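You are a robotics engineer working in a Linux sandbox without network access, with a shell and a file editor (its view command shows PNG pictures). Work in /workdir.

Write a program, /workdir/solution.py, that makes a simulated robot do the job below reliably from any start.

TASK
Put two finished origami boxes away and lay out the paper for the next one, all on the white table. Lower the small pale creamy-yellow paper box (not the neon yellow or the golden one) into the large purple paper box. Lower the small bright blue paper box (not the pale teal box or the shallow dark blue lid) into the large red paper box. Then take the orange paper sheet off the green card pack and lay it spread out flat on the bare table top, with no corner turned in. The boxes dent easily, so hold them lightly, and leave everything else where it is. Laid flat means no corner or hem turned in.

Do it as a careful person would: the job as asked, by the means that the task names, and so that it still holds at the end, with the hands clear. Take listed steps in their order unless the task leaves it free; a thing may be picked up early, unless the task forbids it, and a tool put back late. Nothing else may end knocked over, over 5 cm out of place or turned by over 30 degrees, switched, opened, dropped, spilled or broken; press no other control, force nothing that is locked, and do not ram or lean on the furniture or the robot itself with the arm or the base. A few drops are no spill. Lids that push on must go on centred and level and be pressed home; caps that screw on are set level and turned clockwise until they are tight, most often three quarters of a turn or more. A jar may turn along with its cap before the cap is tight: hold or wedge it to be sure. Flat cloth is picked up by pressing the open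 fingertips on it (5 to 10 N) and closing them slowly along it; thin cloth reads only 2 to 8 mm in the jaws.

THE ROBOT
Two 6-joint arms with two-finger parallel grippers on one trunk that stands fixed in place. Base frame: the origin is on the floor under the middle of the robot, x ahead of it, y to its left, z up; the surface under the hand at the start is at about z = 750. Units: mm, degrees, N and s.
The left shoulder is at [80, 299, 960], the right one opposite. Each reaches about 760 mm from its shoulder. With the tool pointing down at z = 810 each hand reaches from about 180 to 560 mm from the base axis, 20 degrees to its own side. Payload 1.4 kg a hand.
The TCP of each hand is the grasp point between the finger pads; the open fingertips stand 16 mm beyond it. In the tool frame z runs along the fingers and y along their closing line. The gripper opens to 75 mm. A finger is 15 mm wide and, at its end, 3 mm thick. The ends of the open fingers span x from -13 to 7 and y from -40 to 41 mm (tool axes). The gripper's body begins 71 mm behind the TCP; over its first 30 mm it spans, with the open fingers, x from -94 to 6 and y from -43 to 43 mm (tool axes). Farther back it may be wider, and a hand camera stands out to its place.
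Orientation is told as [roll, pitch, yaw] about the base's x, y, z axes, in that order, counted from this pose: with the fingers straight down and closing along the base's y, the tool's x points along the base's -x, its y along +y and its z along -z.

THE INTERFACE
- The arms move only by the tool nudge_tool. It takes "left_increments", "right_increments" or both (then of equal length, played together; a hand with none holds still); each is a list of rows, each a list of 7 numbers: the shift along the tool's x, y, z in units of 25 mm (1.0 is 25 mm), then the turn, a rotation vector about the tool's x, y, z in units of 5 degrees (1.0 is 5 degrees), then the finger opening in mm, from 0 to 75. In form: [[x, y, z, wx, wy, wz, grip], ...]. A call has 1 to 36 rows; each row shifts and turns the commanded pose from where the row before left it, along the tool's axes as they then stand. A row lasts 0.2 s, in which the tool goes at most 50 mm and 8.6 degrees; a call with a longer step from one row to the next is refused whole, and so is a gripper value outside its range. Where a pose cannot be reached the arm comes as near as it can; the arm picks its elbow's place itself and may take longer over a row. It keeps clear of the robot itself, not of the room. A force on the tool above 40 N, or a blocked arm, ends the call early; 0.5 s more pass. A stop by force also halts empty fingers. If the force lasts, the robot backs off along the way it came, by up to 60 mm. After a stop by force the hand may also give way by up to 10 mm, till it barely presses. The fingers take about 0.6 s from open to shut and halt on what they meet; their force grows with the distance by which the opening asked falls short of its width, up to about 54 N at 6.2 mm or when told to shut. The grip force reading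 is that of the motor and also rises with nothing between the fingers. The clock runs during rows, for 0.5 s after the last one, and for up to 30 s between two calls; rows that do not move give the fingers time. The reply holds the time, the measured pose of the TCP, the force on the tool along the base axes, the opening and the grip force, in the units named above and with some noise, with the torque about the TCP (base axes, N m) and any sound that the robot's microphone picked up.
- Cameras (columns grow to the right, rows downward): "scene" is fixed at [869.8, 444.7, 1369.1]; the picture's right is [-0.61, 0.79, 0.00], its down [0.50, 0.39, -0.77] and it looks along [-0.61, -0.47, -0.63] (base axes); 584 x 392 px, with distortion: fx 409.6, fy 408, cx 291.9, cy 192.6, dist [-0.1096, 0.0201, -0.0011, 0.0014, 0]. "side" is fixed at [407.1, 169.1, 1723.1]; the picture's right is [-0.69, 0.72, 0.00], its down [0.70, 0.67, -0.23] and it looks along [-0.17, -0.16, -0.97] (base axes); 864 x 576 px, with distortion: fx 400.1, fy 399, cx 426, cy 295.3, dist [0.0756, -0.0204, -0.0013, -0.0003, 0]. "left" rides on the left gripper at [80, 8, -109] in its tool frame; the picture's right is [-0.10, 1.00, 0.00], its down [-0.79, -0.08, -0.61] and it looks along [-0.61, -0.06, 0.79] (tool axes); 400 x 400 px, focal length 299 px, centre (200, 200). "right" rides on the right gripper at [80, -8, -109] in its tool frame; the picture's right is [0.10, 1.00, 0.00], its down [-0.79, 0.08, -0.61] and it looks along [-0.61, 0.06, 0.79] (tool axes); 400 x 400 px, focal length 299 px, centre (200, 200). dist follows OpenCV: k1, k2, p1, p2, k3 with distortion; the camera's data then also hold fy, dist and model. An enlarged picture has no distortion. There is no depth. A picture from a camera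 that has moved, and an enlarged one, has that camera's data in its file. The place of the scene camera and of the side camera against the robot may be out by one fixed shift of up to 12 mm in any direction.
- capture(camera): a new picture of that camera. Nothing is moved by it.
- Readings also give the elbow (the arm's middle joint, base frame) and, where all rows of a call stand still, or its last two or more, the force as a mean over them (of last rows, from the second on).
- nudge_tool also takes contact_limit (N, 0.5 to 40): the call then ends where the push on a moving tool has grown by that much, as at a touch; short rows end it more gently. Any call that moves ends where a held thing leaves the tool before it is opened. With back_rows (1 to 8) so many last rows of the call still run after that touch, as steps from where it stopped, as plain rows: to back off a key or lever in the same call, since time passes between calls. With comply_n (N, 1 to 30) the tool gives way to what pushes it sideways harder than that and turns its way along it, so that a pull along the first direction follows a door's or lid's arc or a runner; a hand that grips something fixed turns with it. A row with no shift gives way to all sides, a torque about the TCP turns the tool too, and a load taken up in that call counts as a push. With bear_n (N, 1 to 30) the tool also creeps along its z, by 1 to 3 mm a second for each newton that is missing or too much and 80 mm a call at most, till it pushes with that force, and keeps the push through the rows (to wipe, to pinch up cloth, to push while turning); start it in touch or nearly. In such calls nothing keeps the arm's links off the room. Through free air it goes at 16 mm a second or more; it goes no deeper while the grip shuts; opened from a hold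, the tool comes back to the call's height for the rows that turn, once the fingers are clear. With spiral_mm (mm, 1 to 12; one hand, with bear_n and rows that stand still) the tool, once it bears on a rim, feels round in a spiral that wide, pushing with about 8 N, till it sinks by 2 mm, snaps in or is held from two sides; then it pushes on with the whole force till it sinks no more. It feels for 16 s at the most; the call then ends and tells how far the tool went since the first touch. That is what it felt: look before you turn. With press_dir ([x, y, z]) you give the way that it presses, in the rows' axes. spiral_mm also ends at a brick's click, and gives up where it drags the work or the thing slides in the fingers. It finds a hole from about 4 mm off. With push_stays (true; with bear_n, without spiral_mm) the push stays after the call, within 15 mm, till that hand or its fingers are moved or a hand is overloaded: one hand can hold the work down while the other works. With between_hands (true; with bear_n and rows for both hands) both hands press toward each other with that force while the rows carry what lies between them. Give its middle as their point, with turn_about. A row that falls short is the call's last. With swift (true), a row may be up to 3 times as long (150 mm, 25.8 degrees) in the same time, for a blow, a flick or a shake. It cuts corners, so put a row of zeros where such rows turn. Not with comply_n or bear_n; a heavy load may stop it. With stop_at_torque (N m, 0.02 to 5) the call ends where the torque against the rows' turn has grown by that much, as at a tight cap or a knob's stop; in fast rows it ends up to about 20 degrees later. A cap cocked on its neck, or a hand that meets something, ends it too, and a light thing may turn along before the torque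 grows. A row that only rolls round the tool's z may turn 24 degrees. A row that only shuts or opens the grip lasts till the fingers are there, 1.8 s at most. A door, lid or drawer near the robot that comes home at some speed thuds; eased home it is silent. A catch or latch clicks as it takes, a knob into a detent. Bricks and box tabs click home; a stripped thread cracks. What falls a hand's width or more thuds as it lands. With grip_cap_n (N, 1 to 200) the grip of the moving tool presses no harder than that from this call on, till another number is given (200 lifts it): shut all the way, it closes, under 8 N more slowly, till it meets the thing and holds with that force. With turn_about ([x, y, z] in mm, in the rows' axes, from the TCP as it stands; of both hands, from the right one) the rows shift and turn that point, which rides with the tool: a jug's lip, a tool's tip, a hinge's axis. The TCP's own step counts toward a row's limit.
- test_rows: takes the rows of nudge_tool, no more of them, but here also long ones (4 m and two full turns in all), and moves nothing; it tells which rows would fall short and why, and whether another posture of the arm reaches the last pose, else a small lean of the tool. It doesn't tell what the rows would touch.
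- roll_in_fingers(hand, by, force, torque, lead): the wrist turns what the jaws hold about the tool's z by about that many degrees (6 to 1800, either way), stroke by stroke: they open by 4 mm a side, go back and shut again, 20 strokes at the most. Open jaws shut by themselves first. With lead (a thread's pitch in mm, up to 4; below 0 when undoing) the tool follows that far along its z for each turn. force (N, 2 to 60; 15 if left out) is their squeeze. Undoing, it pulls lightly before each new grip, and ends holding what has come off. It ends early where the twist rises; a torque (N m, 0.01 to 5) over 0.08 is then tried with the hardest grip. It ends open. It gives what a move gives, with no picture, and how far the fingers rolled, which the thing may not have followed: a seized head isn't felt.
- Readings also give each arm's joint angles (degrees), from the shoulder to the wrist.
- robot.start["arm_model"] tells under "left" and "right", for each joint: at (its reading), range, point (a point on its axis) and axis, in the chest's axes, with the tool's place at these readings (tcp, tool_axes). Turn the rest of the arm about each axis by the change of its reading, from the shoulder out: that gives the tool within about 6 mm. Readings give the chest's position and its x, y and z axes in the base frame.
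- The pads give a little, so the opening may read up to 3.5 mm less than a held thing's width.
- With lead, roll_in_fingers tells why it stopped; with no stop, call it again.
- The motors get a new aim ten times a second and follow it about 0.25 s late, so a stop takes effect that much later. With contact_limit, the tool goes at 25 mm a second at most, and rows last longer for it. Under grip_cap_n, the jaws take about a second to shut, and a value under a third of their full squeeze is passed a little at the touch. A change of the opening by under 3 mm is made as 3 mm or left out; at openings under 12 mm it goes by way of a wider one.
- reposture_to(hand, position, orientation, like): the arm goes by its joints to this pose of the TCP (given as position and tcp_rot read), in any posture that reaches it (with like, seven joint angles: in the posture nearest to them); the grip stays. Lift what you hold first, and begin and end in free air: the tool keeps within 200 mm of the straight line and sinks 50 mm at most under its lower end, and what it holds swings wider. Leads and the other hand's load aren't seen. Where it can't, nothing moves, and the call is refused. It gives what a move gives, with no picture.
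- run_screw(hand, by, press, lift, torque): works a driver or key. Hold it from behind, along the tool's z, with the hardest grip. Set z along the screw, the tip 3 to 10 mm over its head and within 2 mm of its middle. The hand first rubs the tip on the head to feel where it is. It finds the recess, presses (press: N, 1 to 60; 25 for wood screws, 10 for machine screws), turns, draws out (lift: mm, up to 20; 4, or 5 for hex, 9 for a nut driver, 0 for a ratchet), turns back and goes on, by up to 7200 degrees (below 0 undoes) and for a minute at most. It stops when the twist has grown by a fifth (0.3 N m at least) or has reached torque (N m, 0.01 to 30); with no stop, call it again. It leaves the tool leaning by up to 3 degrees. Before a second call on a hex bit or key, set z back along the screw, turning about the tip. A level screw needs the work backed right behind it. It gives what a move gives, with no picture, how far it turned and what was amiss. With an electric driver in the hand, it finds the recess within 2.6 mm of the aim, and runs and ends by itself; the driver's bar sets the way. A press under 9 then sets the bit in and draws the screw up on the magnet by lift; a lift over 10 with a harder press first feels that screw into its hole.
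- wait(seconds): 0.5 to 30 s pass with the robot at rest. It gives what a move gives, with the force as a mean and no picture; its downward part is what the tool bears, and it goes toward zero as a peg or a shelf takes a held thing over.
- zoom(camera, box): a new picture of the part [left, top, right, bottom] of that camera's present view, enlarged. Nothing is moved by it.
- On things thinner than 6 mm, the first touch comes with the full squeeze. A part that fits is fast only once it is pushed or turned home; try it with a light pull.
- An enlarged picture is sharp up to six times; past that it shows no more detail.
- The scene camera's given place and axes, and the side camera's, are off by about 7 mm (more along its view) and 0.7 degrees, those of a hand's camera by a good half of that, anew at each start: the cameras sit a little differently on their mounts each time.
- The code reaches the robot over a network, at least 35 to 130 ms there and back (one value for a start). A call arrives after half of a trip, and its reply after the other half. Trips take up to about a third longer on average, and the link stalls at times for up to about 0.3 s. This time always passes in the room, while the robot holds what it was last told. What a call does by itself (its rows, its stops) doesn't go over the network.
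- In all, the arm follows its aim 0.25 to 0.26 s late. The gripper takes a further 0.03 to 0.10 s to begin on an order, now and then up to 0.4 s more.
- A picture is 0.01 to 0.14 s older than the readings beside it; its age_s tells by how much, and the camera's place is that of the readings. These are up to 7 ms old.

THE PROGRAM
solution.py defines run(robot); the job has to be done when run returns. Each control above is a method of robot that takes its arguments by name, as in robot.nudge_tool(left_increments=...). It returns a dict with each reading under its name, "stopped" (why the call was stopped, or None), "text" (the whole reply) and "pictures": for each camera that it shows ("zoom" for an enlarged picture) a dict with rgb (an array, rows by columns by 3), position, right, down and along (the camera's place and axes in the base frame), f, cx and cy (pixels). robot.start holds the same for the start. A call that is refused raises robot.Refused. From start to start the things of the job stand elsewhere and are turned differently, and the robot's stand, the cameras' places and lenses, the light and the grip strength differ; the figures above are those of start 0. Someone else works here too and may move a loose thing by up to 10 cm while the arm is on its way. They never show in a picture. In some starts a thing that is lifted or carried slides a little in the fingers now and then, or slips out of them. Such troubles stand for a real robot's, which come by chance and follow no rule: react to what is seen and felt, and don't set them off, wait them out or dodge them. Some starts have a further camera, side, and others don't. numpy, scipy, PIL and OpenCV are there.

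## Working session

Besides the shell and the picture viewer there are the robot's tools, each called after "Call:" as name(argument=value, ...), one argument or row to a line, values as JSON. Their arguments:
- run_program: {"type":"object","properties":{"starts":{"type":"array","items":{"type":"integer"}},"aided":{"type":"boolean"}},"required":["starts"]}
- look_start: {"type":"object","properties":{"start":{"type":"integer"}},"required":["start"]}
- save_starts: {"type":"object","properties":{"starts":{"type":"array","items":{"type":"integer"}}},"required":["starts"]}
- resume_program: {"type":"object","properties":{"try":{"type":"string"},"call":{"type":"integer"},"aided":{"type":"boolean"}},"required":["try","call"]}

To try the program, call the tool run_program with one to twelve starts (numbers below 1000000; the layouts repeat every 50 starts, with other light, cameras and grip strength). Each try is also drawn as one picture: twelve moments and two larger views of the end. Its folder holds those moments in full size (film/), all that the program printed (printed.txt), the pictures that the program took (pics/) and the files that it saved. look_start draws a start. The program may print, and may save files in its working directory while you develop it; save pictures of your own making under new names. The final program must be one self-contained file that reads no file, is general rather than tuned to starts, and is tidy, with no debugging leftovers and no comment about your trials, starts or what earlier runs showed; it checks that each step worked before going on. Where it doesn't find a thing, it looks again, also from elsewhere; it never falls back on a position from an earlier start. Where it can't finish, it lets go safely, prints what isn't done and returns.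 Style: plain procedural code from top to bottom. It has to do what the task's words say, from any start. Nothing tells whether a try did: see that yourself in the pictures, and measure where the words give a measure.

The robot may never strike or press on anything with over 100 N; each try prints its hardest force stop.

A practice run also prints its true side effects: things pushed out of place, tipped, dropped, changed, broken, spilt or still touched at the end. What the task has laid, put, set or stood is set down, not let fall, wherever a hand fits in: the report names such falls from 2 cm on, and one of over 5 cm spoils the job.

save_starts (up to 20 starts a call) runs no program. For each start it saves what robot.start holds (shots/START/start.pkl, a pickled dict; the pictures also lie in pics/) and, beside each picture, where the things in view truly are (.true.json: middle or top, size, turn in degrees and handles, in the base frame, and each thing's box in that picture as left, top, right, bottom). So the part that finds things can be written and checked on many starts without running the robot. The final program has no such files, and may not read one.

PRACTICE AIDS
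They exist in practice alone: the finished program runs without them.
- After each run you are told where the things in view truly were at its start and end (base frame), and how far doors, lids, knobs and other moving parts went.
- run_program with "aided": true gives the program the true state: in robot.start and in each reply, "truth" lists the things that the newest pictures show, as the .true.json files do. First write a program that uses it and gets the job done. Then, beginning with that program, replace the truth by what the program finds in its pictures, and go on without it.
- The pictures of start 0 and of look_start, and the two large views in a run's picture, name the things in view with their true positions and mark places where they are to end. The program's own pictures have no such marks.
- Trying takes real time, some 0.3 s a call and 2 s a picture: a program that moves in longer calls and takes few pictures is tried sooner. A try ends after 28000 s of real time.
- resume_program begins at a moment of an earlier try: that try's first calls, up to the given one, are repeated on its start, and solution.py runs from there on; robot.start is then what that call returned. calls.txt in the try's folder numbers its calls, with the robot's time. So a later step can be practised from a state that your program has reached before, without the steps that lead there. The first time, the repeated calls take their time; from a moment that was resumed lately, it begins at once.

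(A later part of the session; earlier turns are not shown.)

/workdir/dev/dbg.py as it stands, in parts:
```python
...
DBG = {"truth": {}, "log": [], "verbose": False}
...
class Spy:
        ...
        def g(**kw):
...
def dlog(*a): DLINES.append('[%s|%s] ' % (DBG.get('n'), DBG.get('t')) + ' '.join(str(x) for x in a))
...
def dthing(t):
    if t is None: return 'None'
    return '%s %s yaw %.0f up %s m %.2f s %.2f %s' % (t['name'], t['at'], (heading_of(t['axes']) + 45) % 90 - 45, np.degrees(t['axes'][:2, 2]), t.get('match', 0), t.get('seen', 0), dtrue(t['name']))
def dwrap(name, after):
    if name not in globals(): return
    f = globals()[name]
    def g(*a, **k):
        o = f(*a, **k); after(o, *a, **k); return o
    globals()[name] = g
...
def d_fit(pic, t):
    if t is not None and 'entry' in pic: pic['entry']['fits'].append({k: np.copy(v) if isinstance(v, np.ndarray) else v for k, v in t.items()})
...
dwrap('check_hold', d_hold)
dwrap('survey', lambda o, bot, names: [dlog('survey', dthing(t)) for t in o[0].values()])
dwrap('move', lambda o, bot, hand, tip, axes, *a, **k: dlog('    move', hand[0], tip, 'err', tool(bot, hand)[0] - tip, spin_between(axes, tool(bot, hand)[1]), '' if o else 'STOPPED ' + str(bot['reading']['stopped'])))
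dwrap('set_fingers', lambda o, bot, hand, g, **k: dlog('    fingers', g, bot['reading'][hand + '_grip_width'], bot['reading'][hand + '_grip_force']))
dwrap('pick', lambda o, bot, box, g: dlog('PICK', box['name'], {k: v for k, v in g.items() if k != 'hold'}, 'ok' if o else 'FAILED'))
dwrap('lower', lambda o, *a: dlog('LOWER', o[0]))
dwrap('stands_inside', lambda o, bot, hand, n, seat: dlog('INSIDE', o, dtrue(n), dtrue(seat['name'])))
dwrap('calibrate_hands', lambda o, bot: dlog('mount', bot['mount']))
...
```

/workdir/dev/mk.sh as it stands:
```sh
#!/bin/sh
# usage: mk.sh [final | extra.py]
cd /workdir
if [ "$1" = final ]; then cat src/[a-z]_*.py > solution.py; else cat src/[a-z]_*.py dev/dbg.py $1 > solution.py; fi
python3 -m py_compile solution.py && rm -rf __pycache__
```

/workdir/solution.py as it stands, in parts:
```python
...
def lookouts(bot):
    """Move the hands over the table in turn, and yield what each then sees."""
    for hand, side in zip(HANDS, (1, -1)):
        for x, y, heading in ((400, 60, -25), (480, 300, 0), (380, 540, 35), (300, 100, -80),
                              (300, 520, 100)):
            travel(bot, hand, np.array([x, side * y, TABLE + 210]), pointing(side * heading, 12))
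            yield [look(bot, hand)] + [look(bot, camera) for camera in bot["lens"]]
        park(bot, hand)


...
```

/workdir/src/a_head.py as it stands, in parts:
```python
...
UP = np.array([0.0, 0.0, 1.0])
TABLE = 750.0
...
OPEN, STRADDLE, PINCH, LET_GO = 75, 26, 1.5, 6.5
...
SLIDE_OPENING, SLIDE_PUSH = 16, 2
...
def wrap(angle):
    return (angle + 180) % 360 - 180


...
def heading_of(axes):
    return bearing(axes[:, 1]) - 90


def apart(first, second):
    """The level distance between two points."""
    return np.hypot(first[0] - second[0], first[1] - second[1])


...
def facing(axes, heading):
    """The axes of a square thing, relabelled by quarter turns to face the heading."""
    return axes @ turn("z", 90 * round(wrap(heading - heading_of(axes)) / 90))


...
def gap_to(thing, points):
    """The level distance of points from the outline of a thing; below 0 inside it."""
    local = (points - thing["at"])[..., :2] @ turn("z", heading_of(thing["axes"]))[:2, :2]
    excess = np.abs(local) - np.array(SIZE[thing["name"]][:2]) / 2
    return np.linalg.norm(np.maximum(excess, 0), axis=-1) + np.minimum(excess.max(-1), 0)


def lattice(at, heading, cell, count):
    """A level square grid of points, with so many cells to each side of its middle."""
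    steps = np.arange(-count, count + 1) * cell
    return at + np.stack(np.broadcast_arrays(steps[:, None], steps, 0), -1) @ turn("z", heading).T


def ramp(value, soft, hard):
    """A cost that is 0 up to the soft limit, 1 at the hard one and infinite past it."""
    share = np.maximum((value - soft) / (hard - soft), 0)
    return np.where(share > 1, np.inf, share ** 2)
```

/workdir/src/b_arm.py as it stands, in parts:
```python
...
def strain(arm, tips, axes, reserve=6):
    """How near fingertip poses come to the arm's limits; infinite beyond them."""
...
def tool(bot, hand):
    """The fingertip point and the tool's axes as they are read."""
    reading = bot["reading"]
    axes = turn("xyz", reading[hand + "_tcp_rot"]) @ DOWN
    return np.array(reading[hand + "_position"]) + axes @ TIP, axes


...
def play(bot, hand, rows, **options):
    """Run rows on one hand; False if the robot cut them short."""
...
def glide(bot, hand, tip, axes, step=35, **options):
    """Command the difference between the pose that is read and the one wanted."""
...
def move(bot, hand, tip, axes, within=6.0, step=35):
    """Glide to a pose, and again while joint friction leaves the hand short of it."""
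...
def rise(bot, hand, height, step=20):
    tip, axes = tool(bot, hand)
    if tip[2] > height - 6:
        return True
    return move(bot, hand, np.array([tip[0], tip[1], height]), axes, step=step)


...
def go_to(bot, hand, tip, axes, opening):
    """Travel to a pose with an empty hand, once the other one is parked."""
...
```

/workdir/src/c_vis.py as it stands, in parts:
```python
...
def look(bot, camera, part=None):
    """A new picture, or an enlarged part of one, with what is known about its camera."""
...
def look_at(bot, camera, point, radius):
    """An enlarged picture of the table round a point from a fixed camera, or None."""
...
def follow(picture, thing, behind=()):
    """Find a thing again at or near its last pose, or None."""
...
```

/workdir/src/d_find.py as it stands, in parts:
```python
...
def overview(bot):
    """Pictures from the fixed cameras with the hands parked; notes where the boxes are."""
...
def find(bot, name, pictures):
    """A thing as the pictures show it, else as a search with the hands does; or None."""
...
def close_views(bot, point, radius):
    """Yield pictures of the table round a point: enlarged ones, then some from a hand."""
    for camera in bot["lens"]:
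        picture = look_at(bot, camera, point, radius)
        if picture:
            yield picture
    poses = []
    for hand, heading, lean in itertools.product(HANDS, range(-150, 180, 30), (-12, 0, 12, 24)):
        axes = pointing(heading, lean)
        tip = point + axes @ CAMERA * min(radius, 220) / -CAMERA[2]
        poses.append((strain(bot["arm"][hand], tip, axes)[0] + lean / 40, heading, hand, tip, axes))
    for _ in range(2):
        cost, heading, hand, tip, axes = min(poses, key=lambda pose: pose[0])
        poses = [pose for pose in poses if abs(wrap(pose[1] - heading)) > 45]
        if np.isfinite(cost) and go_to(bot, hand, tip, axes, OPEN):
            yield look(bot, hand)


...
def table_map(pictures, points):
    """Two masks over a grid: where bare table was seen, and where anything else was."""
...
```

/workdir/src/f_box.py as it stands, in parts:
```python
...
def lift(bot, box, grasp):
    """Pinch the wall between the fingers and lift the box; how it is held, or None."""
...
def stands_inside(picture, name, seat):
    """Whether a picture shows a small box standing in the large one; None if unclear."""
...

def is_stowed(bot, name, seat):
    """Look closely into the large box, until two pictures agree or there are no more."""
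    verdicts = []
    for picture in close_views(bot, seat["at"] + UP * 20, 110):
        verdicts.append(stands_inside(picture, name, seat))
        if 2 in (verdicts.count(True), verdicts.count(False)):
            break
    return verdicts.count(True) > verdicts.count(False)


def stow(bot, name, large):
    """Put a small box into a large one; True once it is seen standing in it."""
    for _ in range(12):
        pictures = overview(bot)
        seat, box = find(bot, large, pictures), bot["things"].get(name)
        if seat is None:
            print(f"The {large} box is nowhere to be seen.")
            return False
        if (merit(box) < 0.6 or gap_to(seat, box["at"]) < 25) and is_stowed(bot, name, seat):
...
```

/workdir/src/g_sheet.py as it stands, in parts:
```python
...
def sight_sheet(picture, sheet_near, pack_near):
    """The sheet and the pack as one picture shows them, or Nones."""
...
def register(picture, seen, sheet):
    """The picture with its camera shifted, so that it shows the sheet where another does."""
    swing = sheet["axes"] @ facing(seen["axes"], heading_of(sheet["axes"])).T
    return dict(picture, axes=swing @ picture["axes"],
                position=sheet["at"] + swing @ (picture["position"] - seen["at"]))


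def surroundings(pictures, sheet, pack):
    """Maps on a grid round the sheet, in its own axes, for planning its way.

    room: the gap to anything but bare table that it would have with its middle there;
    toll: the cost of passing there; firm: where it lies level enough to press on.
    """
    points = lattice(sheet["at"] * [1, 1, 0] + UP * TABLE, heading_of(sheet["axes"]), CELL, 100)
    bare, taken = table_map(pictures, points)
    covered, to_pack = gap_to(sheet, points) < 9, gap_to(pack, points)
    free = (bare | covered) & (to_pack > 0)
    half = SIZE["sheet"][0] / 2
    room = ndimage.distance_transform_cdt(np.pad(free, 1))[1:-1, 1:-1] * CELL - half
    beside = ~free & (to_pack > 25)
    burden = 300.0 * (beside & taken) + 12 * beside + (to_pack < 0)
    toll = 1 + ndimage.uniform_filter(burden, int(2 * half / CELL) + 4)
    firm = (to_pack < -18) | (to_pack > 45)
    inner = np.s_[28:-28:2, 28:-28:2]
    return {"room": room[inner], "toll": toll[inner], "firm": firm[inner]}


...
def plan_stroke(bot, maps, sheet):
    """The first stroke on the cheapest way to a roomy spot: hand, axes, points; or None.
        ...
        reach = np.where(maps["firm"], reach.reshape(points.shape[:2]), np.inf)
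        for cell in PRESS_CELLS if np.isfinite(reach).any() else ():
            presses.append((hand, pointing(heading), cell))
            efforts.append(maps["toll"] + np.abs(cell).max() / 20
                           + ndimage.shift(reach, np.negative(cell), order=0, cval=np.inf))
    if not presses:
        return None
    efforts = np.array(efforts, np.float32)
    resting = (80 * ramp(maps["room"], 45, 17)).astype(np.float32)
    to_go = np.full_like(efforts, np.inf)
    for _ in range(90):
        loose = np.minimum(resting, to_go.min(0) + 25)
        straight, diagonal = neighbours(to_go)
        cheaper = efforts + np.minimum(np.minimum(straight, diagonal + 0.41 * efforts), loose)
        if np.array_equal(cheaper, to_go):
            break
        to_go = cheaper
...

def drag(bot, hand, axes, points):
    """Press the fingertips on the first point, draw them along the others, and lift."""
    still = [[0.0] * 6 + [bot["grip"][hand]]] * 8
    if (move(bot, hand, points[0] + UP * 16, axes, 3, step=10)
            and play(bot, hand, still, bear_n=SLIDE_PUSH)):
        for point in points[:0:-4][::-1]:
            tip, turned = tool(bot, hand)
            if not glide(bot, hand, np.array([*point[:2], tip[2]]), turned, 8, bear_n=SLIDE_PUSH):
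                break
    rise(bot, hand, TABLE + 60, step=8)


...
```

View /workdir/dev/c.png

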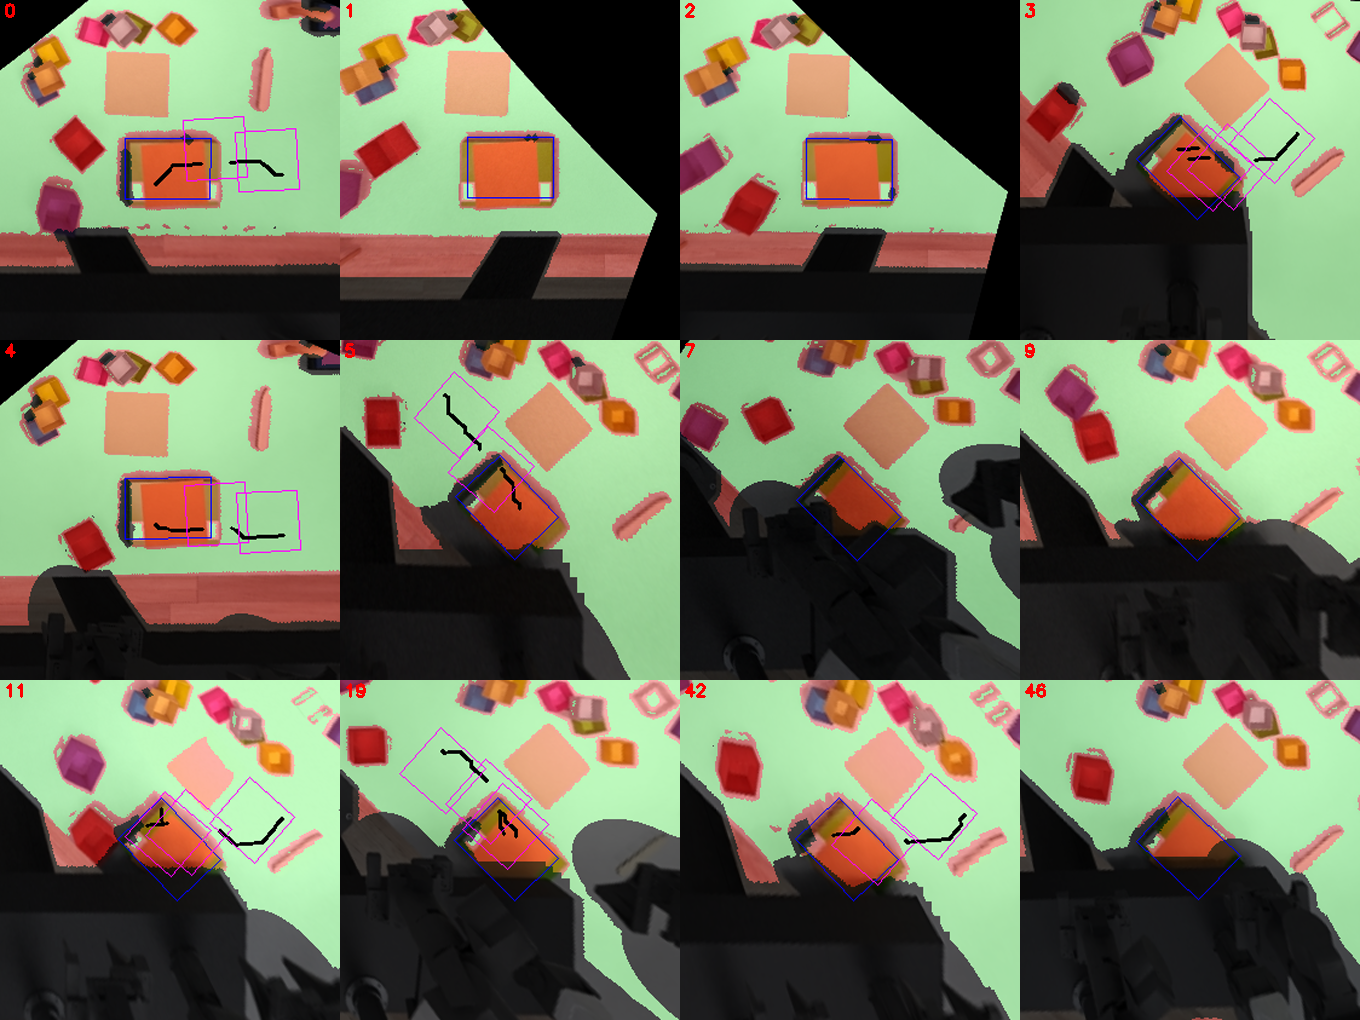

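```bash
cd /workdir; python3 - <<'E'
s=open('src/d_find.py').read()
s=s.replace('''    """Yield pictures of the table round a point: enlarged ones, then some from a hand."""
    for camera in bot["lens"]:
        picture = look_at(bot, camera, point, radius)
        if picture:
            yield picture
''','''    """Yield lists of pictures round a point: the fixed cameras', then some from a hand."""
    pictures = [look_at(bot, camera, point, radius) for camera in bot["lens"]]
    yield [picture for picture in pictures if picture]
''').replace("            yield look(bot, hand)\n","            yield [look(bot, hand)]\n")
open('src/d_find.py','w').write(s)
s=open('src/f_box.py').read()
a=s.index('def is_stowed('); b=s.index('def stow(')
s=s[:a]+'''def is_stowed(bot, name, seat):
    """Look closely into the large box, from more places while the pictures disagree."""
    verdicts = []
    for pictures in close_views(bot, seat["at"] + UP * 20, 110):
        verdicts += [stands_inside(picture, name, seat) for picture in pictures]
        if (True in verdicts) != (False in verdicts):
            break
    return verdicts.count(True) > verdicts.count(False)


'''+s[b:]
open('src/f_box.py','w').write(s)
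s=open('src/g_sheet.py').read()
a=s.index('def drag(')
s=s[:a]+'''def study(bot, sheet, pack):
    """Map the table round the sheet, from more places until it is laid or a stroke is found.

    Returns the sheet, the pack, the maps (None if those were not seen) and the stroke.
    """
    registered, maps, stroke = [], None, None
    for pictures in close_views(bot, sheet["at"], 380):
        for picture in pictures:
            seen, seen_pack = sight_sheet(picture, sheet["at"], (pack or sheet)["at"])
            if seen and not registered:
                sheet, pack = seen, seen_pack
            if seen:
                registered.append(register(picture, seen, sheet))
        if registered:
            maps = surroundings(registered, sheet, pack)
            stroke = None if maps["clear"] else plan_stroke(bot, maps, sheet)
            if stroke or maps["clear"]:
                break
    return sheet, pack, maps, stroke


def aim_stroke(bot, maps, sheet, stroke):
    """Hover over the stroke's start and plan it anew from where the hand sees the sheet."""
    mapped = sheet["at"]
    for _ in range(4):
        hand, axes, points = stroke
        hovers = [points[0] + UP * 70 + axes[:, 0] * back for back in (60, 30, 0)]
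        hover = next((p for p in hovers if strain(bot["arm"][hand], p, axes)[0] < 3), hovers[-1])
        seen = go_to(bot, hand, hover, axes, OPEN) and follow(look(bot, hand), sheet)
        if not seen or apart(seen["at"], mapped) > 70:
            return None
        sheet = dict(seen, axes=facing(seen["axes"], heading_of(sheet["axes"])))
        stroke = plan_stroke(bot, maps, sheet)
        if stroke is None or (stroke[0] == hand and np.allclose(stroke[1], axes)):
            break
    return stroke


def drag(bot, hand, axes, points):
    """Press the fingertips on the first point, draw them along the others, and lift."""
    still = [[0.0] * 6 + [float(SLIDE_OPENING)]] * 12
    if (go_to(bot, hand, points[0] + UP * 45, axes, SLIDE_OPENING)
            and move(bot, hand, points[0] + UP * 18, axes, 3, step=10)
            and play(bot, hand, still, bear_n=SLIDE_PUSH)):
        for point in points[:0:-4][::-1]:
            tip, turned = tool(bot, hand)
            if not glide(bot, hand, np.array([*point[:2], tip[2]]), turned, 8, bear_n=SLIDE_PUSH):
                break
    rise(bot, hand, TABLE + 60, step=8)


def lay_sheet(bot):
    """Slide the sheet off the pack; True once it is seen flat with bare table all round."""
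    pack = None
    for _ in range(10):
        sheet = find(bot, "sheet", overview(bot))
        if sheet is None:
            print("The orange sheet is nowhere to be seen.")
            return False
        sheet, pack, maps, stroke = study(bot, sheet, pack)
        if maps and maps["clear"]:
            return sheet["match"] > 0.9 and sheet["seen"] > 0.9
        if stroke is None:
            print("No way was found to slide the sheet to a bare spot.")
            return False
        stroke = aim_stroke(bot, maps, sheet, stroke)
        if stroke:
            drag(bot, *stroke)
    return False


'''
s=s.replace('gap_to(sheet, points) < 9','gap_to(sheet, points) < 6').replace('"firm": firm[inner]}','"firm": firm[inner],\n            "clear": room[100, 100] > 9}').replace('ramp(maps["room"], 45, 17)','ramp(maps["room"], 45, 13)')
open('src/g_sheet.py','w').write(s)
d=open('dev/dbg.py').read()
d=d.replace("dwrap('survey', lambda o, bot, names: [dlog('survey', dthing(t)) for t in o[0].values()])","dwrap('find', lambda o, *a: dlog('find', dthing(o)))")
d=d.replace("dwrap('pick', lambda o, bot, box, g: dlog('PICK', box['name'], {k: v for k, v in g.items() if k != 'hold'}, 'ok' if o else 'FAILED'))",
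"""dwrap('plan_move', lambda o, bot, box, *a: dlog('PLAN', box['name'], o[0] and '%s h %.0f side %d lean %d cost %.2f' % (o[0]['hand'], wrap(o[0]['heading']), o[0]['side'], o[0]['lean'], o[0]['cost']), o[1] and (o[1]['name'], o[1]['at'])))
dwrap('approach', lambda o, *a: dlog('APPROACH', o[0] is not None, o[1]))
dwrap('lift', lambda o, *a: dlog('LIFT', 'ok' if o else 'FAILED'))
dwrap('plan_stroke', lambda o, bot, maps, sheet: dlog('STROKE', o and (o[0], round(heading_of(o[1])), o[2][0], o[2][-1], len(o[2]))))
dwrap('sight_sheet', lambda o, pic, *a: (dlog('sight #%d' % (len(DBG['log']) - 1), pic['camera'], dthing(o[0]), '|', dthing(o[1])), d_fit(pic, o[0]), d_fit(pic, o[1])))
dwrap('surroundings', lambda o, pics, sheet, pack: (dlog('MAP clear', o['clear'], 'room', o['room'][36, 36], 'best', o['room'].max()), DBG['log'][-1].update(map=(table_map(pics, lattice(sheet['at'] * [1, 1, 0] + UP * TABLE, 0, 3, 140)), sheet, pack))))
dwrap('glide', lambda o, bot, hand, tip, axes, *a, **k: k.get('bear_n') and dlog('    drag', tip, 'at', tool(bot, hand)[0], bot['reading'][hand + '_tcp_rot'], bot['reading'][hand + '_force']))
dwrap('is_stowed', lambda o, bot, n, seat: dlog('STOWED', o))
dwrap('stow', lambda o, bot, n, l: dlog('=== STOW', n, o))
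dwrap('lay_sheet', lambda o, bot: dlog('=== SHEET', o))""")
d=d.replace("dlog('LOWER', o[0])","dlog('LOWER', o[0], 'held' if o[1] else 'SLIPPED')")
d=d.replace("dwrap('stands_inside', lambda o, bot, hand, n, seat:","dwrap('stands_inside', lambda o, pic, n, seat:")
open('dev/dbg.py','w').write(d)
E
sh dev/mk.sh
```

```text
(no output)
```

Call:
run_program(
  starts=[1,11],
  aided=true,
)

```text
start 1: the program ran to its end; ended at 484 s after 290 calls; force stops 0; side effects: none; picture: runs/016_start1/film.png
truly, at the start (base frame, mm): pale yellow paper box middle [652.0, 231.0, 788.0], turned -65.0 degrees; purple large paper box middle [369.0, 316.0, 768.0], turned -97.0 degrees; blue paper box middle [616.0, 233.0, 763.0], turned -64.0 degrees; red large paper box middle [471.0, 191.0, 768.0], turned -146.0 degrees; orange paper sheet middle [410.0, -80.0, 763.0], its own corners [[330.0, -10.0, 763.0], [340.0, -160.0, 763.0], [490.0, -150.0, 763.0], [480.0, 0.0, 763.0]], 100% lying open; white craft table top [540.0, 0.0, 750.0], turned -90.0 degrees; sealed card pack middle [410.0, -80.0, 756.0], turned -90.0 degrees; coat button middle [555.0, 420.0, 752.0], turned -24.0 degrees; coat button middle [580.0, 360.0, 752.0], turned -61.0 degrees; pale green paper sheet middle [620.0, 0.0, 751.0], its own corners [[548.0, 78.0, 752.0], [542.0, -72.0, 754.0], [691.0, -78.0, 750.0], [698.0, 72.0, 750.0]], 100% lying open; coat button middle [540.0, 500.0, 752.0], turned -19.0 degrees
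truly, at the end (base frame, mm): pale yellow paper box middle [364.0, 316.0, 764.0], turned -9.0 degrees; purple large paper box middle [360.0, 314.0, 768.0], turned -103.0 degrees; blue paper box middle [465.0, 196.0, 764.0], turned -53.0 degrees; red large paper box middle [465.0, 197.0, 768.0], turned -147.0 degrees; orange paper sheet middle [413.0, -402.0, 751.0], its own corners [[355.0, -313.0, 752.0], [324.0, -460.0, 750.0], [471.0, -490.0, 750.0], [501.0, -344.0, 752.0]], 100% lying open; white craft table top [540.0, 0.0, 750.0], turned -90.0 degrees; coat button middle [540.0, 500.0, 752.0], turned -19.0 degrees; coat button middle [555.0, 420.0, 752.0], turned -24.0 degrees
truly, parts that move: ink pad lid turns from 0 (shut) to 180 (open) degrees: 180 at the start, 180 to 180 on the way, 180 at the end
Not done: the orange sheet does not lie flat on the bare table.

start 11: the program ran to its end; ended at 549 s after 318 calls; force stops 0; side effects: big box was pushed out of place; box pale yellow was dropped, not set down; picture: runs/016_start11/film.png
truly, at the start (base frame, mm): pale yellow paper box middle [554.0, -297.0, 788.0], turned -110.0 degrees; purple large paper box middle [395.0, -115.0, 768.0], turned 154.0 degrees; blue paper box middle [530.0, -271.0, 763.0], turned -109.0 degrees; red large paper box middle [218.0, -150.0, 768.0], turned -41.0 degrees; orange paper sheet middle [163.0, -346.0, 763.0], its own corners [[155.0, -241.0, 763.0], [57.0, -354.0, 763.0], [170.0, -452.0, 763.0], [269.0, -339.0, 763.0]], 100% lying open; white craft table top [311.0, -382.0, 750.0], turned -135.0 degrees; sealed card pack middle [163.0, -346.0, 756.0], turned -135.0 degrees; pale green paper sheet middle [367.0, -438.0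, 751.0], its own corners [[372.0, -332.0, 752.0], [262.0, -434.0, 754.0], [363.0, -544.0, 750.0], [473.0, -443.0, 750.0]], 100% lying open; pale teal paper box middle [511.0, -494.0, 788.0], turned -93.0 degrees; golden yellow paper box middle [405.0, -592.0, 763.0], turned -180.0 degrees; green paper box middle [478.0, -524.0, 763.0], turned -166.0 degrees; bone folder middle [159.0, -661.0, 753.0], turned -51.0 degrees; hot pink paper box middle [536.0, -452.0, 763.0], turned -152.0 degrees; neon yellow paper box middle [571.0, -342.0, 763.0], turned -107.0 degrees; coat button middle [594.0, -155.0, 752.0], turned -106.0 degrees; coat button middle [619.0, -95.0, 752.0], turned -69.0 degrees
truly, at the end (base frame, mm): pale yellow paper box middle [449.0, 51.0, 764.0], turned -97.0 degrees; purple large paper box middle [458.0, 59.0, 768.0], turned 83.0 degrees; blue paper box middle [215.0, -151.0, 764.0], turned -42.0 degrees; red large paper box middle [218.0, -150.0, 768.0], turned -41.0 degrees; orange paper sheet middle [175.0, -334.0, 763.0], its own corners [[169.0, -228.0, 763.0], [69.0, -340.0, 763.0], [181.0, -440.0, 763.0], [281.0, -328.0, 763.0]], 100% lying open; white craft table top [311.0, -382.0, 750.0], turned -135.0 degrees; pale green paper sheet middle [367.0, -438.0, 751.0], its own corners [[372.0, -332.0, 752.0], [262.0, -434.0, 754.0], [363.0, -544.0, 750.0], [473.0, -443.0, 750.0]], 100% lying open; sealed card pack middle [163.0, -346.0, 756.0], turned -135.0 degrees; golden yellow paper box middle [405.0, -592.0, 763.0], turned -180.0 degrees; pale teal paper box middle [511.0, -494.0, 788.0], turned -93.0 degrees; bone folder middle [159.0, -661.0, 753.0], turned -51.0 degrees; green paper box middle [478.0, -524.0, 763.0], turned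 -166.0 degrees; hot pink paper box middle [536.0, -452.0, 763.0], turned -152.0 degrees; neon yellow paper box middle [571.0, -342.0, 763.0], turned -107.0 degrees
The box has slipped out of the fingers.
The box has slipped out of the fingers.
Not done: the orange sheet does not lie flat on the bare table.
```

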